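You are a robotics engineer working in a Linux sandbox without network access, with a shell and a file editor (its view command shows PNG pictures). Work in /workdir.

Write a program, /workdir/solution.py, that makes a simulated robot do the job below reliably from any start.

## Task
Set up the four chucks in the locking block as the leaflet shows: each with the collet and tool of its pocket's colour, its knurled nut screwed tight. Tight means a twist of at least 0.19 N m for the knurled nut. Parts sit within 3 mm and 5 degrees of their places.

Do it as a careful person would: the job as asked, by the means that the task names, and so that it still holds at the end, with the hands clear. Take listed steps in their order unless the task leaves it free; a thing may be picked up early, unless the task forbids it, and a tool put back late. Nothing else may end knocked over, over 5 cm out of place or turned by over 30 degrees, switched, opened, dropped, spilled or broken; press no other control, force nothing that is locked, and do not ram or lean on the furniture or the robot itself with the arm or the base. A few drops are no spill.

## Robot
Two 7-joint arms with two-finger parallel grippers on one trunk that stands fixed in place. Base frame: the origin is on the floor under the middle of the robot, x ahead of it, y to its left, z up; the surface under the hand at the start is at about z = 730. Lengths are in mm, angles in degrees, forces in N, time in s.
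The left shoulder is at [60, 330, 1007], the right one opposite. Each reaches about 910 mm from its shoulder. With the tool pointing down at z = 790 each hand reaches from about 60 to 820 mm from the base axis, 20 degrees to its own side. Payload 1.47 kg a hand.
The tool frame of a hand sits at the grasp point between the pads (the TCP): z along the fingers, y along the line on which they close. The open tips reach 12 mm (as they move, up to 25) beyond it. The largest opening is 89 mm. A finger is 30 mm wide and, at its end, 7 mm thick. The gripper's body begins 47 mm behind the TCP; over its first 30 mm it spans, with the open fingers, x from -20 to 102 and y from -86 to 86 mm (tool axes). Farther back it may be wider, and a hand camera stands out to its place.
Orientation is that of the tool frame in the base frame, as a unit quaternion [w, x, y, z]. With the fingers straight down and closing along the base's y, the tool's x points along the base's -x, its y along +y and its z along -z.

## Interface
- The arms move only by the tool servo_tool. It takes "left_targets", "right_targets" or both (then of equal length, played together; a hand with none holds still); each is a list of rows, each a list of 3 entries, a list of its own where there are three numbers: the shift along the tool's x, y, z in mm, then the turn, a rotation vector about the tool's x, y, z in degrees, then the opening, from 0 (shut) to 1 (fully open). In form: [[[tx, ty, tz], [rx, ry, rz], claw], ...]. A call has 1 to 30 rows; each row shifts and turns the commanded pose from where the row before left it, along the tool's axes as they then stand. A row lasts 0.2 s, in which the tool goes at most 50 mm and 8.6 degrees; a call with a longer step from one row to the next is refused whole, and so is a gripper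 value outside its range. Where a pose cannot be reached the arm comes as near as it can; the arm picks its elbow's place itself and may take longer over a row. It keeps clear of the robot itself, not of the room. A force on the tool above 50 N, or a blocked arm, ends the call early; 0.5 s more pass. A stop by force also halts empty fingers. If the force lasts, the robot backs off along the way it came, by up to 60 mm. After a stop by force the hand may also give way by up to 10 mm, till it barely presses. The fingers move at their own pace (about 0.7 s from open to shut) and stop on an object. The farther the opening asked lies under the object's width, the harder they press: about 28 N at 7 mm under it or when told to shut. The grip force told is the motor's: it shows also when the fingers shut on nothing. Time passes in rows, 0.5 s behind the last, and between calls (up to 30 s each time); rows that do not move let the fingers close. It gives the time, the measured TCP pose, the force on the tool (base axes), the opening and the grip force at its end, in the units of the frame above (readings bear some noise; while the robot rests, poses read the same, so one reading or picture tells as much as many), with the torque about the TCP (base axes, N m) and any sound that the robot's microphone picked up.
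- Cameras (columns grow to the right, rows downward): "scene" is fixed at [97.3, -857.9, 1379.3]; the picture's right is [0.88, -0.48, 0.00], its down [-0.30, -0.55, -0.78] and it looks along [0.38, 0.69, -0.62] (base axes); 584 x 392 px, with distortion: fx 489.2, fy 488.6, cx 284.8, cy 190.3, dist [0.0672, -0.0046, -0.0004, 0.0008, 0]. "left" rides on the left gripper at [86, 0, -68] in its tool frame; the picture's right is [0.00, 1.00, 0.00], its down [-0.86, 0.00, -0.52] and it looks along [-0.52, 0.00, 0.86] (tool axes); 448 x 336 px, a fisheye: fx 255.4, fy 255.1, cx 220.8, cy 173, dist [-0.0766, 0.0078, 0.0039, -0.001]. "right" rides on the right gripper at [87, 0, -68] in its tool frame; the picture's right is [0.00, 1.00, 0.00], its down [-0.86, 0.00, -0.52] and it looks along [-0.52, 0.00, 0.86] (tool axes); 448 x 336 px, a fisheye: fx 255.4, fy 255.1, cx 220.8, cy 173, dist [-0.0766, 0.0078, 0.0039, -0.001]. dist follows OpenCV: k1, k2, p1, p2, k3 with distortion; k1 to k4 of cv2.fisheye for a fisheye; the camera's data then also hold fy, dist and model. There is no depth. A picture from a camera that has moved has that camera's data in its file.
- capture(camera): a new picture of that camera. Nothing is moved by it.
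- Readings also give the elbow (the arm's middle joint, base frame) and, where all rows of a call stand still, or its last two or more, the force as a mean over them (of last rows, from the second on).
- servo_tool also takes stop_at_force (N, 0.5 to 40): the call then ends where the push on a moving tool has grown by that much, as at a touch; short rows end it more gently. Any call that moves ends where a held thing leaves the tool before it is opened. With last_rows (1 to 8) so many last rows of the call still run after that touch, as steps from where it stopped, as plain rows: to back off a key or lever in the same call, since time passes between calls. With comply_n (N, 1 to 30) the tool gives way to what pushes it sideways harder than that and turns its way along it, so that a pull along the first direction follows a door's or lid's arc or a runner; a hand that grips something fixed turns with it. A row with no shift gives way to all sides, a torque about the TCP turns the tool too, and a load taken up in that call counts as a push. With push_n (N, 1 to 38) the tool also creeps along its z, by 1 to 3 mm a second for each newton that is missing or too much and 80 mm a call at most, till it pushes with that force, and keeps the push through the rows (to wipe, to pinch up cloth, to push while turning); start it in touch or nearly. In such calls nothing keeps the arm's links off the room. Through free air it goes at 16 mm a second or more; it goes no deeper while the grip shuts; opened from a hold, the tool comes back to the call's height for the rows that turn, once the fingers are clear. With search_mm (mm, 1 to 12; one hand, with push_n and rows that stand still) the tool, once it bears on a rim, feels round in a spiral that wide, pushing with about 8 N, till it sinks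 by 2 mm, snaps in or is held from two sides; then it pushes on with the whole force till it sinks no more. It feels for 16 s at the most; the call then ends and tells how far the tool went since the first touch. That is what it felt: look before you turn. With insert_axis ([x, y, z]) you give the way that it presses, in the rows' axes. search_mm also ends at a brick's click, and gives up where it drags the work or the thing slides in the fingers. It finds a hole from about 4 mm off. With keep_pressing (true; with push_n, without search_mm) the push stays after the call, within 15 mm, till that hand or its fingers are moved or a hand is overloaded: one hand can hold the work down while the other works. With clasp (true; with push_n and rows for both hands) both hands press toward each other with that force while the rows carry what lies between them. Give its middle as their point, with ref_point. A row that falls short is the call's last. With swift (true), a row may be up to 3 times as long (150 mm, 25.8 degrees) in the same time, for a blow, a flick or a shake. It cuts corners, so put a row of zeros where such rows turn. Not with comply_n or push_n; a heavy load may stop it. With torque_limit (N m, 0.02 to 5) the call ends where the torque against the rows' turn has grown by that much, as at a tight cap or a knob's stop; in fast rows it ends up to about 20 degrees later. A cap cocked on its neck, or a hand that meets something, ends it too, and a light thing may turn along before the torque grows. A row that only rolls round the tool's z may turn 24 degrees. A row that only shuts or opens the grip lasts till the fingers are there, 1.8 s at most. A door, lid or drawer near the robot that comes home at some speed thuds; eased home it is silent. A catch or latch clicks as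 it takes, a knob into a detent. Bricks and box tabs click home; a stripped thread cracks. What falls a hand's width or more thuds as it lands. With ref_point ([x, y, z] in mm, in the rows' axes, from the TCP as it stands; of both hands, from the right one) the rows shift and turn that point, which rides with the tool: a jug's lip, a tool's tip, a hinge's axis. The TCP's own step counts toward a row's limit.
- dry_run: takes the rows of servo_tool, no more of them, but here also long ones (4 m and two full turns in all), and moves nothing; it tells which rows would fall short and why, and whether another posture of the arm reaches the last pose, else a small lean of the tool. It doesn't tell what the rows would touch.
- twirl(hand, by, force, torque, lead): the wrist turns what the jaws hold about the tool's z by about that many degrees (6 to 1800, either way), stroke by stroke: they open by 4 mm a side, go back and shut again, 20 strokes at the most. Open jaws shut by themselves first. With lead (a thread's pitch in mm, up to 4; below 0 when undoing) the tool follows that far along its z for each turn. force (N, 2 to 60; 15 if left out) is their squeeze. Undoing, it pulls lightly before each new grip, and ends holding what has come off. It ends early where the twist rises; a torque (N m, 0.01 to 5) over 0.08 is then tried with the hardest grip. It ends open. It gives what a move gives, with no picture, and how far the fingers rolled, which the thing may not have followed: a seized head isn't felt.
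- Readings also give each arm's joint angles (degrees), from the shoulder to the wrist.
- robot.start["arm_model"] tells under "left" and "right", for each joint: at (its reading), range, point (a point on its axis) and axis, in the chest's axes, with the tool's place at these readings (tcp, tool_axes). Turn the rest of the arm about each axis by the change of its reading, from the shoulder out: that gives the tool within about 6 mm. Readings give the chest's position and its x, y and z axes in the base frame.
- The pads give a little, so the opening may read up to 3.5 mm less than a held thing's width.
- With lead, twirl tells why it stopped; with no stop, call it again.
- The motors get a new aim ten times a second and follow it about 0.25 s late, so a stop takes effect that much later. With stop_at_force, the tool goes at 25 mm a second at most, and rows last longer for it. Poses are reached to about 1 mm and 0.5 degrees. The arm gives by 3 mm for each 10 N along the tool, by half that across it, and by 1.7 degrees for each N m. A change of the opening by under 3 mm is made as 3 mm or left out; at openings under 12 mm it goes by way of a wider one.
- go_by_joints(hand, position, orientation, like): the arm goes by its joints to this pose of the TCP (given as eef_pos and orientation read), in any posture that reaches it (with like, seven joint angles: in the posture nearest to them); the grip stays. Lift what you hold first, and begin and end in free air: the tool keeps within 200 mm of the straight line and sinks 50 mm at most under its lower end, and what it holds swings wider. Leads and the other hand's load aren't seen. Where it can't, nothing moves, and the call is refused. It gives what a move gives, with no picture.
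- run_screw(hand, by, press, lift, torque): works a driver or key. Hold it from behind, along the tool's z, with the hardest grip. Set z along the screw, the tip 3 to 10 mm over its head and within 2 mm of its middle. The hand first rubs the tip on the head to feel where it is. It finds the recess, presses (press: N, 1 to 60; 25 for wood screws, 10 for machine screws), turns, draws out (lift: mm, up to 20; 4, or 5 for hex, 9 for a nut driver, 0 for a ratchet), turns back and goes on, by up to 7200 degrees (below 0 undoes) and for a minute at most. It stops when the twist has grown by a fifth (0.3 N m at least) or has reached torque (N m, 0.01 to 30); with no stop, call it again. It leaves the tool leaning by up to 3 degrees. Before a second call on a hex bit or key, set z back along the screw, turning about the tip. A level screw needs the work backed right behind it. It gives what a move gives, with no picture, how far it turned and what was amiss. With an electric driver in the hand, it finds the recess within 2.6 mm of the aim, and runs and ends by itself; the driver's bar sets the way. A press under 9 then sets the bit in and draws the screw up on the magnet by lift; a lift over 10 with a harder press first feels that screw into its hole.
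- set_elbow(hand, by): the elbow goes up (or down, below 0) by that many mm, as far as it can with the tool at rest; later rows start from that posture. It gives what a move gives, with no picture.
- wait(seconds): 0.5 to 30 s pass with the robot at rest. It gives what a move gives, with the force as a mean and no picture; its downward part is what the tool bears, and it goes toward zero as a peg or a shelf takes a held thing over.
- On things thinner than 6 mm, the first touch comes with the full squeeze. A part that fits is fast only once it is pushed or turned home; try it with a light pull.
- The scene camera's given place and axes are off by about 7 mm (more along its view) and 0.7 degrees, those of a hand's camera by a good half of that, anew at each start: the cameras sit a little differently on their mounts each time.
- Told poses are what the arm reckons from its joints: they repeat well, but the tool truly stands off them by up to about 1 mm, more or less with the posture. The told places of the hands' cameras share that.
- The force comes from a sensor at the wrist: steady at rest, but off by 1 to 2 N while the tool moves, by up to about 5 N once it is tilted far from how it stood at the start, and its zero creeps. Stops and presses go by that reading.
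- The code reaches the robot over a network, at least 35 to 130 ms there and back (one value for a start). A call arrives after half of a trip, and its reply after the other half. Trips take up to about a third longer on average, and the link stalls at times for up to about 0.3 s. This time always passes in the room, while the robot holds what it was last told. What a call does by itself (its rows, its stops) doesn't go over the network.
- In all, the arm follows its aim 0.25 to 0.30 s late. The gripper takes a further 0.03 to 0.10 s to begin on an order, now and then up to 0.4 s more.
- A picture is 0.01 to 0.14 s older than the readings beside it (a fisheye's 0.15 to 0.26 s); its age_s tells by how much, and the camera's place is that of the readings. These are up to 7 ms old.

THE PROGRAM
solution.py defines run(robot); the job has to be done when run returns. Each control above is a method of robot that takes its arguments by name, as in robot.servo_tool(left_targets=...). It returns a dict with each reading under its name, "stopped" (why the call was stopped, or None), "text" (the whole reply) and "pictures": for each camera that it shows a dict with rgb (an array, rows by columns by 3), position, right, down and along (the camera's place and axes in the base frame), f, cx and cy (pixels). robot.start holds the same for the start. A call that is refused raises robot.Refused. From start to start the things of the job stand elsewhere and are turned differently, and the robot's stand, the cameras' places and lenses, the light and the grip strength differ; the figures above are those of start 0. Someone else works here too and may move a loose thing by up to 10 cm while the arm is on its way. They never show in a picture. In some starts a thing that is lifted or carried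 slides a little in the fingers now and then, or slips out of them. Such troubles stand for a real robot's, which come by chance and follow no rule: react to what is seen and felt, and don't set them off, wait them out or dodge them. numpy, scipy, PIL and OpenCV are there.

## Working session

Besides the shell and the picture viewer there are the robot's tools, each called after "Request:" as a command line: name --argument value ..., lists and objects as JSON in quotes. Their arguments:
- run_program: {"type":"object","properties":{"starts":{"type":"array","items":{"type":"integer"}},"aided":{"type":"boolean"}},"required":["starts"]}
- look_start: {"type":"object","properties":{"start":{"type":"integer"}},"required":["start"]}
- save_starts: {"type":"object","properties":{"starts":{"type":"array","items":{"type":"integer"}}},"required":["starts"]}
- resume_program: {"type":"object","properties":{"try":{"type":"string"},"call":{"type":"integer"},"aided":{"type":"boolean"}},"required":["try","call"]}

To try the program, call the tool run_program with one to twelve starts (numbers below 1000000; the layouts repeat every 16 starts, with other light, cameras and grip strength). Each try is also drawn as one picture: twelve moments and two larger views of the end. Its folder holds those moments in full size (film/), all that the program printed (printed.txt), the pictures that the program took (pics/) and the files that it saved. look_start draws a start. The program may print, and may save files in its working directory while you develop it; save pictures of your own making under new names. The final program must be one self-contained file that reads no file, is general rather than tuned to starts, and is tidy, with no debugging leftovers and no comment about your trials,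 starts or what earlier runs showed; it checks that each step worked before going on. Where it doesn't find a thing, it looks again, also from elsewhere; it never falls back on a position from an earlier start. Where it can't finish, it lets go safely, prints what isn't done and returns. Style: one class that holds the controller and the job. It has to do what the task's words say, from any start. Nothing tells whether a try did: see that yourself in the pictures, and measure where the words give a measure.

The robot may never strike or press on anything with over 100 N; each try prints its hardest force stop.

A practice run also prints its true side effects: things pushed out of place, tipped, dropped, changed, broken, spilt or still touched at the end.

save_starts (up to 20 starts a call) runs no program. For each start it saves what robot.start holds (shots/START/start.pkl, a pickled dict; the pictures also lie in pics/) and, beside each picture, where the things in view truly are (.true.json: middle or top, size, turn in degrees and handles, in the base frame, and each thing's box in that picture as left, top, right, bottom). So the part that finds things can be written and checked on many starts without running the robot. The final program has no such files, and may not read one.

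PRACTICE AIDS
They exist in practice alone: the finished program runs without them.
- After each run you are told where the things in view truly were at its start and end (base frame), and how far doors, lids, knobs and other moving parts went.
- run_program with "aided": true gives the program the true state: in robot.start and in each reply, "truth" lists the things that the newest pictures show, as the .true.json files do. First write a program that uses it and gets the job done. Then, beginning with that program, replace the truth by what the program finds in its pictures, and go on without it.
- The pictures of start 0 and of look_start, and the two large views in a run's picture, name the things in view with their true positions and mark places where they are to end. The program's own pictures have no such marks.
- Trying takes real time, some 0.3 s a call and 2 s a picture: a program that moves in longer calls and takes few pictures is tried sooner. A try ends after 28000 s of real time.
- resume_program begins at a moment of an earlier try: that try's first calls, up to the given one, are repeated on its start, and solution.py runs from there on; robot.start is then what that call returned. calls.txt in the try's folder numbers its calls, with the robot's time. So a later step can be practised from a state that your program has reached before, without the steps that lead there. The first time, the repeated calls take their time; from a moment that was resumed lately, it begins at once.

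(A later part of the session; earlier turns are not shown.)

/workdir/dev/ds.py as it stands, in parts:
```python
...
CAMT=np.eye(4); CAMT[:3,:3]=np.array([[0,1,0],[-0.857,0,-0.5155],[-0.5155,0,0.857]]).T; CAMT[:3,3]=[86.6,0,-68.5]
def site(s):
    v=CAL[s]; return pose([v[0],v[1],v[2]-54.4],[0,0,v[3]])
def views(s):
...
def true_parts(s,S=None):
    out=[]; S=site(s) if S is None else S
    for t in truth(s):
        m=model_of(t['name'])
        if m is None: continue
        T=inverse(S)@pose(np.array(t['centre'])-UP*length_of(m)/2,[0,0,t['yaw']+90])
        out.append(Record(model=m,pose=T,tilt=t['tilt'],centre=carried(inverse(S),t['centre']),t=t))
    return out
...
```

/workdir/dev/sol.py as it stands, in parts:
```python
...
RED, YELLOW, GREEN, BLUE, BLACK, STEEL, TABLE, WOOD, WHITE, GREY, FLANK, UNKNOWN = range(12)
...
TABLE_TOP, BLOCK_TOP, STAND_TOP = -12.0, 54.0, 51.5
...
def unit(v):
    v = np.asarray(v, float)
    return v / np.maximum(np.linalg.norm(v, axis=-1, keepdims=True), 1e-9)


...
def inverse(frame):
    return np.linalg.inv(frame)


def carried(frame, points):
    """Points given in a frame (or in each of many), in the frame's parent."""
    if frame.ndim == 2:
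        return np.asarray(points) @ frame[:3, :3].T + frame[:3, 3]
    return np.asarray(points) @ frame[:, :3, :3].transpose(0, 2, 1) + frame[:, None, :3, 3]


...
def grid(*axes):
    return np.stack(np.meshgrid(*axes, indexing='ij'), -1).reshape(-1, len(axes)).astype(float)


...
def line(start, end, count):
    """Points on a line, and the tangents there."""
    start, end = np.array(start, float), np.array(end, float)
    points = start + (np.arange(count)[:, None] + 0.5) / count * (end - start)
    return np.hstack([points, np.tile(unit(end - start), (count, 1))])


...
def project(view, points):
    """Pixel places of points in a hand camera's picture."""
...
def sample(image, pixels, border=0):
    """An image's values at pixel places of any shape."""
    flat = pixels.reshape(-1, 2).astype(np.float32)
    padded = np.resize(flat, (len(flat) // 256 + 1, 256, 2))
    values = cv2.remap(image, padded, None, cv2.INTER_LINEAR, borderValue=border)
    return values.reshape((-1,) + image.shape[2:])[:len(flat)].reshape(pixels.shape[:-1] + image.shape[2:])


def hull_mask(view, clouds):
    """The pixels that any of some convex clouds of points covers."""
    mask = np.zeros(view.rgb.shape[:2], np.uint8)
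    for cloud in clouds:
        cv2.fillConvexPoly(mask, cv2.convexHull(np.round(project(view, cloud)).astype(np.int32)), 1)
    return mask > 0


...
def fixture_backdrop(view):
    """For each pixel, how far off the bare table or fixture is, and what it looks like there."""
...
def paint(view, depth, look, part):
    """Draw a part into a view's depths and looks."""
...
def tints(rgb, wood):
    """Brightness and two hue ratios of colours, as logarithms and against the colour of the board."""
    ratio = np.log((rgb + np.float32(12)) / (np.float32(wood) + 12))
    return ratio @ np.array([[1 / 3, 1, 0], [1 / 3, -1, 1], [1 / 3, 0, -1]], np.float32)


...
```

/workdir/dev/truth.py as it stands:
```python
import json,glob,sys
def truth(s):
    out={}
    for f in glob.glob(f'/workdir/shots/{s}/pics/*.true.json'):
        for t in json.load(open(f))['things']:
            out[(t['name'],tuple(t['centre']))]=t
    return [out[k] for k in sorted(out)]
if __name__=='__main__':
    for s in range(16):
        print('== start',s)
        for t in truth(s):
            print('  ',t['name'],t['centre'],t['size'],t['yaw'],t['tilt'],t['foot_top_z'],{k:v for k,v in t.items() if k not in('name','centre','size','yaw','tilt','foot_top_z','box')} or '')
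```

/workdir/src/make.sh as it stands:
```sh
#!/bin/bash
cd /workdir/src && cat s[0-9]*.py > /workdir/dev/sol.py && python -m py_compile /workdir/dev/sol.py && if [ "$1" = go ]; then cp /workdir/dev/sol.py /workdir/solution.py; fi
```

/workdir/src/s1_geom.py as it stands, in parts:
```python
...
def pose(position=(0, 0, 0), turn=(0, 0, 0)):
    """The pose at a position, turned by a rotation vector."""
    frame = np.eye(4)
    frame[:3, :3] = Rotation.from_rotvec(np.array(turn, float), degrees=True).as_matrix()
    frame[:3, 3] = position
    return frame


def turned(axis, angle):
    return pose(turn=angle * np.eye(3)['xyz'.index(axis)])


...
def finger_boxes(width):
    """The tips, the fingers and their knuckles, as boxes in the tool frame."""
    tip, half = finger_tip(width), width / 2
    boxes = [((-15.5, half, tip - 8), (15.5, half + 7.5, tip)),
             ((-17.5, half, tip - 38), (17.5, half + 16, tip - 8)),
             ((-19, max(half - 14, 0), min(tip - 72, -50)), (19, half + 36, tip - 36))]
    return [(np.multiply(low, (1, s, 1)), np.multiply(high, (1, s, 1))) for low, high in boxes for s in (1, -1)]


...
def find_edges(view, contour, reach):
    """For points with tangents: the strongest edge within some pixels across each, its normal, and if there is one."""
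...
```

View /workdir/dev/t.png

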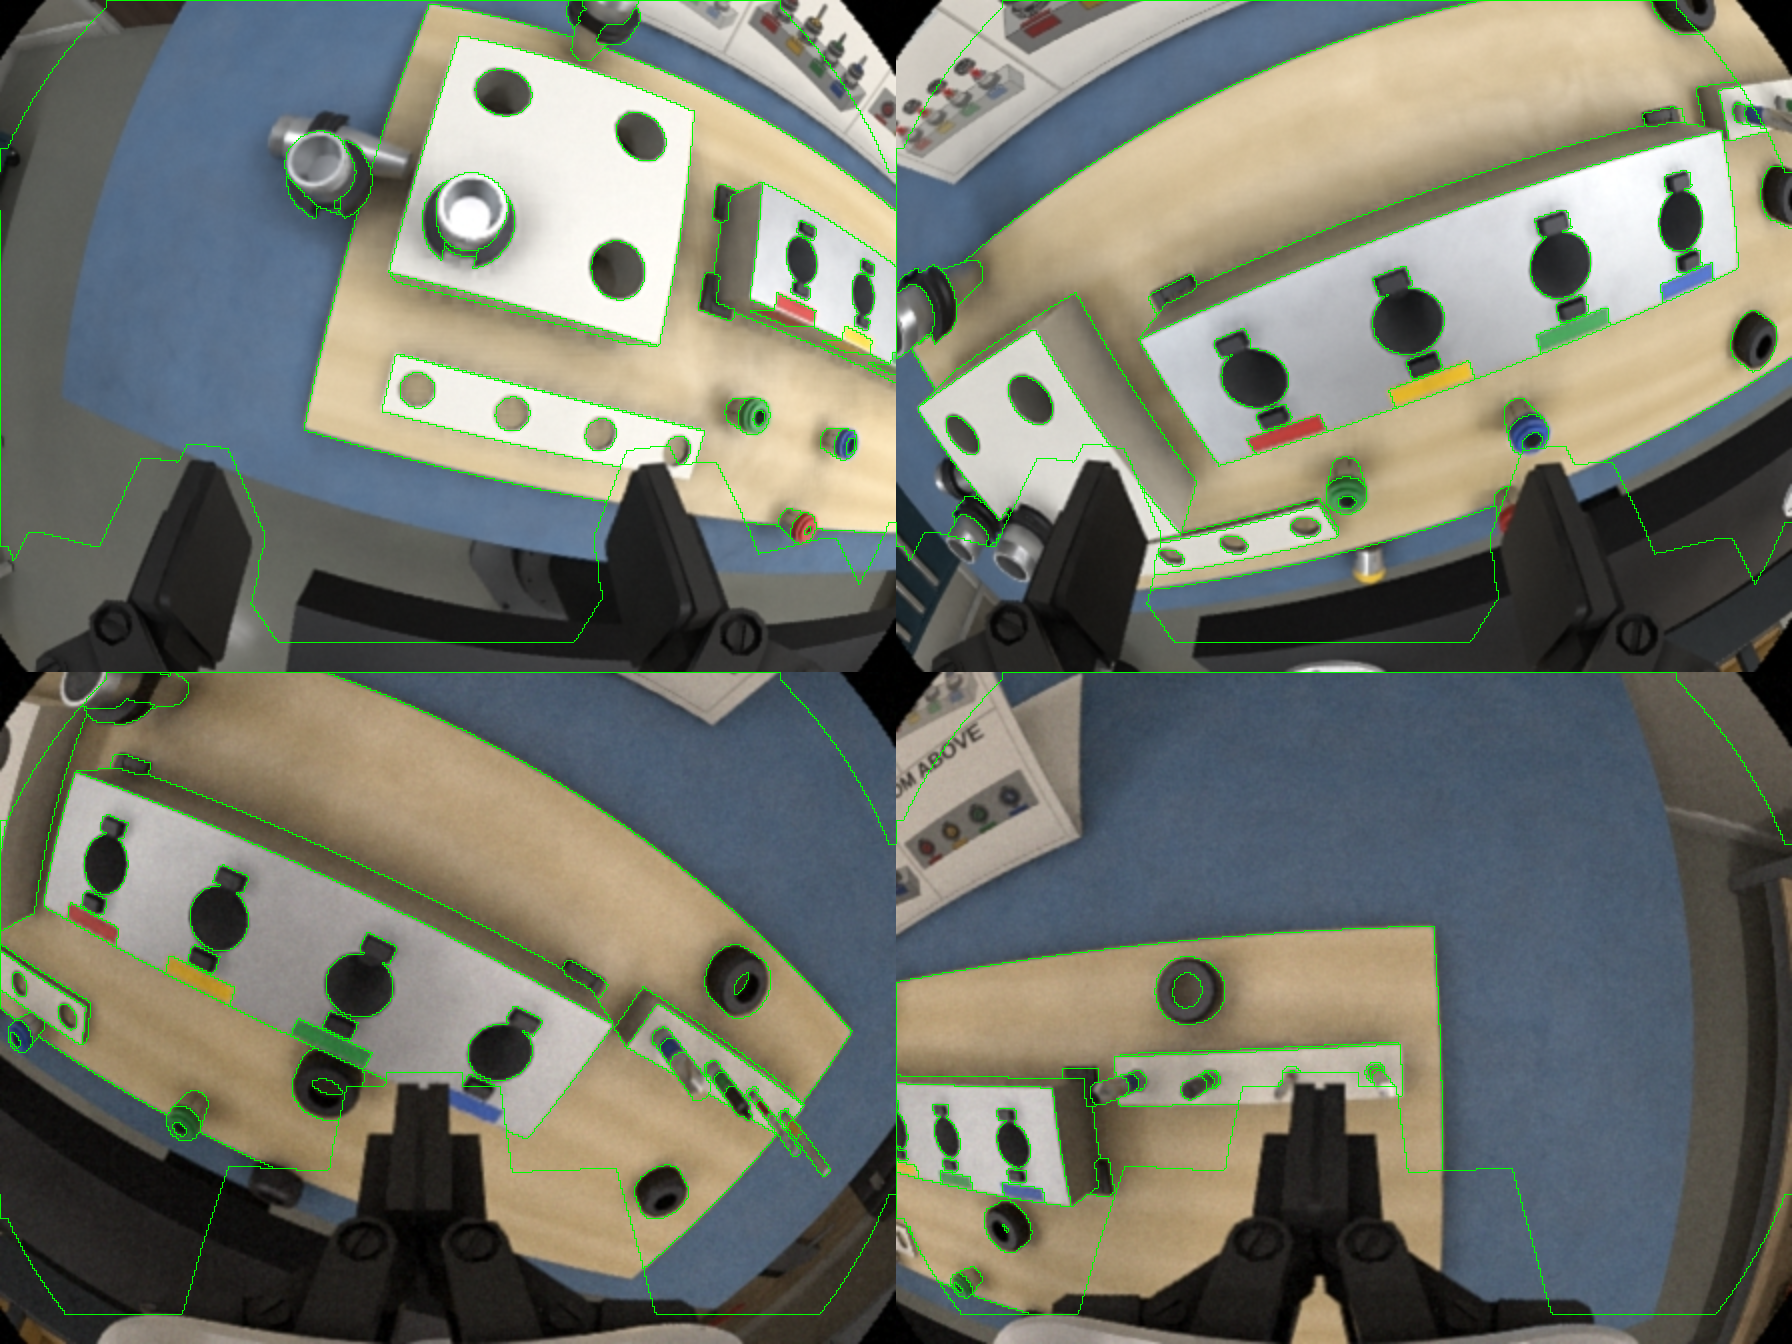

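```bash
cd /workdir/dev; cat > t2.py <<'E'
from ds import *
from PIL import Image
R=[]
for s,k in ((2,12),(11,5)):
    v=views(s)[k]; tool=inverse(site(s))@v.mount@inverse(CAMT)
    res=0.2; ys=np.arange(-90,90,res); zs=np.arange(35,-65,-res)
    P=grid(zs,ys); X=np.column_stack([np.full(len(P),16.),P[:,1],P[:,0]])
    im=sample(v.rgb,project(v,carried(tool,X))).reshape(len(zs),len(ys),3)
    im=(255*(im/255.)**0.5).astype(np.uint8)
    for z in range(-60,35,10): y=int((35-z)/res); cv2.line(im,(0,y),(900,y),(0,255,0),1) if z%20==0 else 0; cv2.putText(im,str(z),(0,y),0,0.4,(255,0,0))
    for y in range(-80,90,10): x=int((y+90)/res); cv2.line(im,(x,0),(x,500),(0,255,0),1) if y%20==0 else 0; cv2.putText(im,str(y),(x,10),0,0.4,(255,0,0))
    R.append(im)
Image.fromarray(np.hstack(R)).save('t.png')
E
python t2.py
cat > t3.py <<'E'
from ds import *
S={k:[] for k in range(12)}; rng=np.random.default_rng(0); PS={}
for s in range(16):
    V=views(s); P=true_parts(s); G=[]
    for v in V:
        d,l=fixture_backdrop(v); fx=l.copy()
        X=v.eye[:3,3]+d[...,None]*(v.rays@v.eye[:3,:3].T)
        for p in P:
            if p.tilt<2: paint(v,d,l,p)
        ispart=l!=fx
        for p in P:
            if p.tilt>=2: l[hull_mask(v,[p.centre+50*unit(rng.normal(size=(60,3)))])]=UNKNOWN
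        l[(fx==TABLE)&~ispart&((X[...,0]<-225)|(X[...,0]>150)|(np.abs(X[...,1])>500))]=UNKNOWN
        l[v.clear==0]=UNKNOWN
        rgb=v.smooth.astype(np.float32)/256; wood=np.median(rgb[l==WOOD],0); G.append(wood)
        f=tints(rgb,wood)
        for k in range(11):
            for part in (0,1):
                m=cv2.erode(((l==k)&(ispart==part)).astype(np.uint8),None)>0
                x=f[m]
                if len(x): PS.setdefault((k,part),[]).append(x[rng.integers(0,len(x),min(300,len(x)))])
    G=np.array(G); print(s,G[:10].mean(0).round(),G[:10,1].min().round(),G[:10,1].max().round(),'|',G[10:].mean(0).round(),G[10:,1].min().round(),G[10:,1].max().round())
PS={k:np.vstack(v) for k,v in PS.items()}; pickle.dump(PS,open('tints.pkl','wb'))
for k in sorted(PS): print(k,len(PS[k]),np.percentile(PS[k],[2,16,50,84,98],axis=0).T.round(2).tolist())
E
python t3.py
```

```text
0 [150. 131. 104.] 119.0 145.0 | [160. 142. 114.] 128.0 175.0
1 [148. 131. 101.] 121.0 157.0 | [159. 142. 107.] 132.0 166.0
2 [179. 160. 125.] 151.0 175.0 | [169. 146. 113.] 132.0 163.0
3 [163. 147. 116.] 134.0 166.0 | [175. 150. 115.] 133.0 181.0
4 [157. 148. 121.] 131.0 174.0 | [164. 149. 119.] 133.0 171.0
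5 [158. 143. 114.] 125.0 160.0 | [167. 149. 120.] 141.0 160.0
6 [213. 182. 144.] 159.0 216.0 | [188. 176. 147.] 162.0 201.0
7 [176. 156. 123.] 137.0 179.0 | [188. 162. 125.] 147.0 197.0
8 [152. 135. 105.] 119.0 151.0 | [148. 140. 112.] 126.0 147.0
9 [179. 160. 125.] 145.0 178.0 | [187. 173. 137.] 156.0 211.0
10 [178. 160. 133.] 147.0 177.0 | [186. 171. 143.] 156.0 187.0
11 [192. 174. 141.] 163.0 193.0 | [175. 154. 123.] 140.0 172.0
12 [155. 142. 109.] 134.0 149.0 | [204. 173. 126.] 152.0 214.0
13 [211. 183. 142.] 174.0 210.0 | [204. 190. 152.] 175.0 221.0
14 [159. 141. 107.] 126.0 154.0 | [163. 143. 109.] 129.0 160.0
15 [185. 165. 127.] 151.0 192.0 | [198. 175. 129.] 160.0 192.0
(0, 0) 51712 [[-1.08, -0.78, -0.41, -0.23, -0.02], [0.05, 0.26, 0.58, 0.76, 0.88], [-0.21, -0.18, -0.16, 0.01, 0.06]]
(0, 1) 22728 [[-1.08, -0.81, -0.56, -0.38, -0.26], [0.35, 0.55, 0.68, 0.81, 0.94], [-0.22, -0.18, -0.15, -0.09, 0.02]]
(1, 0) 61105 [[-0.83, -0.59, -0.15, -0.02, 0.09], [-0.02, 0.04, 0.09, 0.13, 0.18], [-0.03, 0.18, 0.51, 0.78, 0.97]]
(1, 1) 26033 [[-0.79, -0.55, -0.29, -0.11, 0.01], [0.04, 0.08, 0.1, 0.13, 0.16], [0.31, 0.48, 0.63, 0.81, 1.03]]
(2, 0) 62183 [[-1.05, -0.78, -0.41, -0.25, -0.06], [-0.87, -0.73, -0.53, -0.23, -0.13], [-0.11, 0.02, 0.19, 0.29, 0.37]]
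(2, 1) 22648 [[-1.06, -0.88, -0.64, -0.39, -0.25], [-0.81, -0.7, -0.59, -0.47, -0.3], [0.06, 0.15, 0.22, 0.3, 0.36]]
(3, 0) 50939 [[-0.91, -0.69, -0.33, -0.19, -0.02], [-0.48, -0.41, -0.29, -0.12, -0.07], [-0.8, -0.74, -0.61, -0.36, -0.23]]
(3, 1) 29392 [[-0.98, -0.82, -0.6, -0.37, -0.23], [-0.46, -0.38, -0.31, -0.22, -0.13], [-0.79, -0.73, -0.66, -0.55, -0.4]]
(4, 0) 95409 [[-1.45, -1.26, -1.05, -0.82, -0.53], [-0.14, -0.12, -0.1, -0.08, -0.02], [-0.27, -0.25, -0.23, -0.21, -0.09]]
(4, 1) 94025 [[-2.01, -1.41, -1.07, -0.73, -0.5], [-0.16, -0.1, -0.07, -0.01, 0.03], [-0.31, -0.25, -0.2, -0.07, 0.04]]
(5, 1) 93210 [[-1.17, -0.68, -0.42, -0.08, 0.37], [-0.13, -0.11, -0.08, -0.01, 0.01], [-0.25, -0.22, -0.18, -0.04, 0.02]]
(6, 0) 95052 [[-0.63, -0.5, -0.42, -0.34, -0.25], [-0.32, -0.3, -0.28, -0.26, -0.19], [-0.43, -0.41, -0.39, -0.37, -0.31]]
(7, 0) 96000 [[-0.4, -0.14, 0.01, 0.09, 0.17], [-0.02, -0.01, 0.0, 0.01, 0.02], [-0.05, -0.03, -0.0, 0.02, 0.05]]
(8, 0) 94800 [[0.04, 0.15, 0.25, 0.33, 0.42], [-0.11, -0.09, -0.08, -0.08, -0.07], [-0.2, -0.19, -0.18, -0.16, -0.15]]
(9, 0) 96000 [[-0.04, 0.05, 0.15, 0.27, 0.39], [-0.12, -0.11, -0.1, -0.09, -0.08], [-0.25, -0.24, -0.23, -0.21, -0.19]]
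(10, 0) 94943 [[-0.82, -0.61, -0.44, -0.25, -0.1], [-0.06, -0.04, -0.02, -0.0, 0.01], [-0.14, -0.11, -0.07, -0.03, 0.01]]
```

View /workdir/dev/t.png

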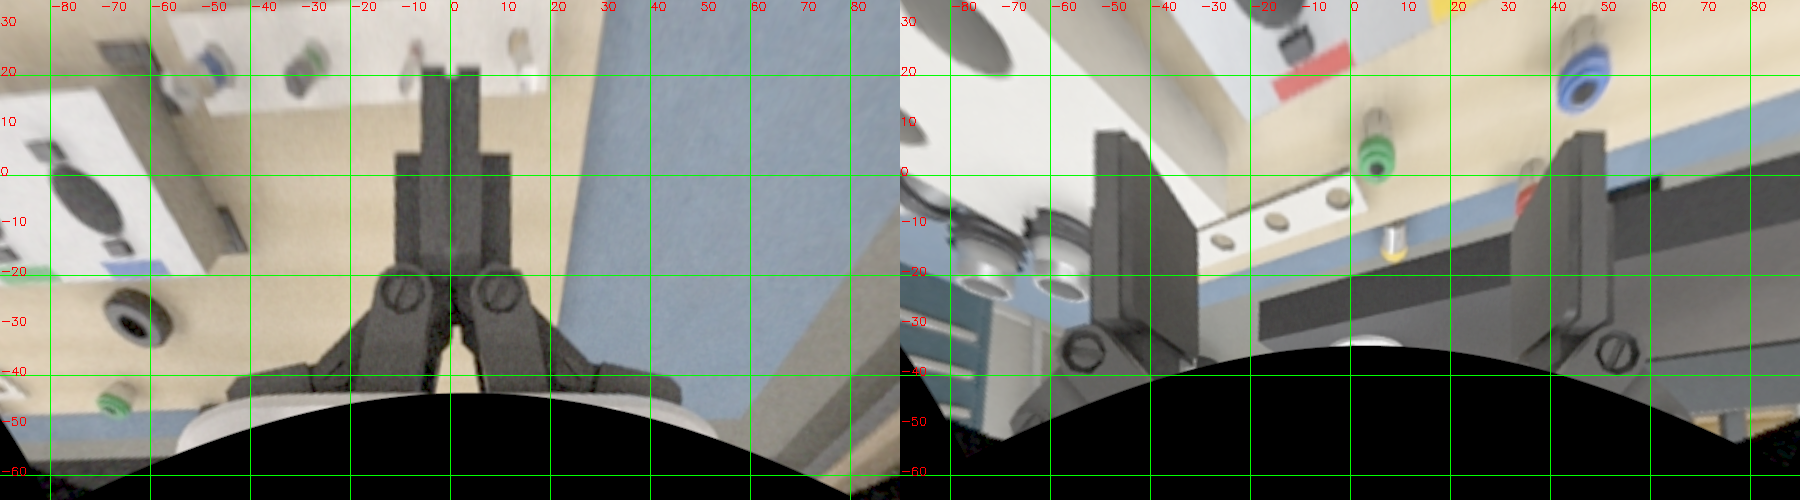

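```bash
cd /workdir/src; python - <<'E'
import re
s=open('s1_geom.py').read()
a=s.index("    boxes = [((-15.5"); b=s.index("    return [(np.multiply")
s=s[:a]+"""    boxes = [((-16, half, tip - 42), (16, half + 7, tip)),
             ((-10, half + 7, tip - 42), (10, half + 15, tip - 7)),
             ((-18, max(half - 8, 0), tip - 56), (18, half + 18, tip - 39)),
             ((-9, max(half - 8, 0), -75), (9, half + 33, tip - 54))]
"""+s[b:]
s=s.replace('"""The tips, the fingers and their knuckles, as boxes in the tool frame."""','"""The fingers\' blades, ribs, knuckles and links, as boxes in the tool frame."""')
open('s1_geom.py','w').write(s)
E
./make.sh; cd ../dev; cat > t4.py <<'E'
from ds import *
from PIL import Image
R=[]
def leaf(w): return pose([w[0],w[1],TABLE_TOP+w[6]],[0,0,w[2]])@turned('y',w[3])
def cont(w):
    h,n=w[4]/2,w[5]; c=np.vstack([line((0,-h,0),(0,h,0),30),line((0,-h,n),(0,h,n),30),line((0,h,0),(0,h,n),30),line((0,-h,0),(0,-h,n),30)])
    T=leaf(w); return np.hstack([carried(T,c[:,:3]),c[:,3:]@T[:3,:3].T])
for s in range(16):
    V=views(s); tabs=[]
    for v in V:
        d,l=fixture_backdrop(v); rgb=v.smooth.astype(np.float32)/256; f=tints(rgb,np.median(rgb[(l==WOOD)&(v.clear>0)],0))
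        tab=(np.abs(f[...,1]+.28)<.09)&(np.abs(f[...,2]+.39)<.09)
        v.tab=np.where((v.clear>0)&(l==TABLE),np.where(tab,1,-1),0).astype(np.float32)
        v.wh=np.where((v.clear>0)&(l==TABLE),np.where(tab,-3,np.where(f[...,0]>-0.25,1,0)),0).astype(np.float32)
    G=grid(np.arange(150,900,10),np.arange(-900,900,10)); X=carried(inverse(site(s)),np.column_stack([G,np.full(len(G),730)]))
    m=sum(sample(v.tab,project(v,X))>0.5 for v in V).reshape(75,180)>=2
    xs=np.flatnonzero(m.sum(1)>30); ys=np.flatnonzero(m.sum(0)>15)
    H=grid(np.arange(130,260,10),np.arange(-200,201,10),np.arange(-16,17,4))
    pts=grid([0],np.linspace(-200,200,15),np.linspace(8,200,7))
    T=np.array([leaf([*h,25,0,0,0]) for h in H]); X=carried(T,pts)
    sc=sum(sample(v.wh,project(v,X)).mean(1) for v in V)
    w=np.r_[H[sc.argmax()],25,420,297,0]; w0=w.copy()
    for reach in (16,12,8,6,4,3,2):
        E=[find_edges(v,cont(w),reach) for v in V]
        r=least_squares(lambda u:np.concatenate([((project(v,cont(u)[:,:3])-e[0])*e[1]).sum(1)[e[2]] for v,e in zip(V,E)]),w,loss='cauchy',f_scale=reach/5); w=r.x
    print(s,'table',150+10*xs[[0,-1]],-900+10*ys[[0,-1]],w0[:3],w.round(1),np.median(np.abs(r.fun)).round(2))
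E
python t4.py
```

```text
0 table [250 890] [-700  560] [170.  50.   4.] [171.4  47.3   4.3  29.8 420.5 253.3   5.6] 0.21
1 table [300 890] [-710  560] [150.  50.   0.] [143.2  51.9   1.   30.  419.5 301.7  -5.6] 0.32
2 table [250 890] [-650  610] [190.  60.  12.] [185.6  63.8  10.1  30.  420.8 296.2   5.7] 0.21
3 table [350 890] [-750  510] [180. -10.   0.] [178.1  -4.8   0.1  29.8 420.5 297.8   6. ] 0.14
4 table [250 890] [-600  660] [200. -40.  -8.] [193.5 -37.1  -7.4  29.8 421.  297.2   5.7] 0.16
5 table [400 890] [-550  710] [200.  40.   4.] [194.4  46.    3.5  29.7 420.3 306.2   6.1] 0.23
6 table [300 890] [-750  500] [210.  30. -12.] [205.   35.8 -13.7  29.9 420.  257.7   5.5] 0.2
7 table [400 890] [-590  660] [190. -30.   8.] [187.9 -26.5   7.8  30.1 421.2 258.1   5.5] 0.19
8 table [250 890] [-650  600] [190. -40.  -4.] [186.6 -33.1  -4.6  29.8 421.5 295.9   5.5] 0.19
9 table [400 890] [-700  560] [200.  40.   4.] [193.3  47.    2.   29.9 420.6 472.1   5.8] 0.18
10 table [300 890] [-750  500] [200.  10.  -4.] [194.8   9.7  -3.9  29.9 420.5 258.9   5.9] 0.28
11 table [250 890] [-550  700] [180.  60.  -4.] [172.6  60.   -2.5  29.8 420.8 309.    5.5] 0.16
12 table [300 890] [-700  560] [190. -90.   8.] [180.3 -88.    6.3  29.7 420.9 314.1   5.2] 0.25
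13 table [350 890] [-700  550] [180.  50.   4.] [180.6  52.7   4.4  29.9 420.9 238.5   5.9] 0.17
14 table [250 890] [-600  660] [180.  40.   0.] [180.   41.   -0.6  29.8 419.7 355.8   5.8] 0.16
15 table [400 890] [-750  510] [180. -10.   0.] [174.6  -3.    0.3  30.  420.5 252.5   5.6] 0.22
```

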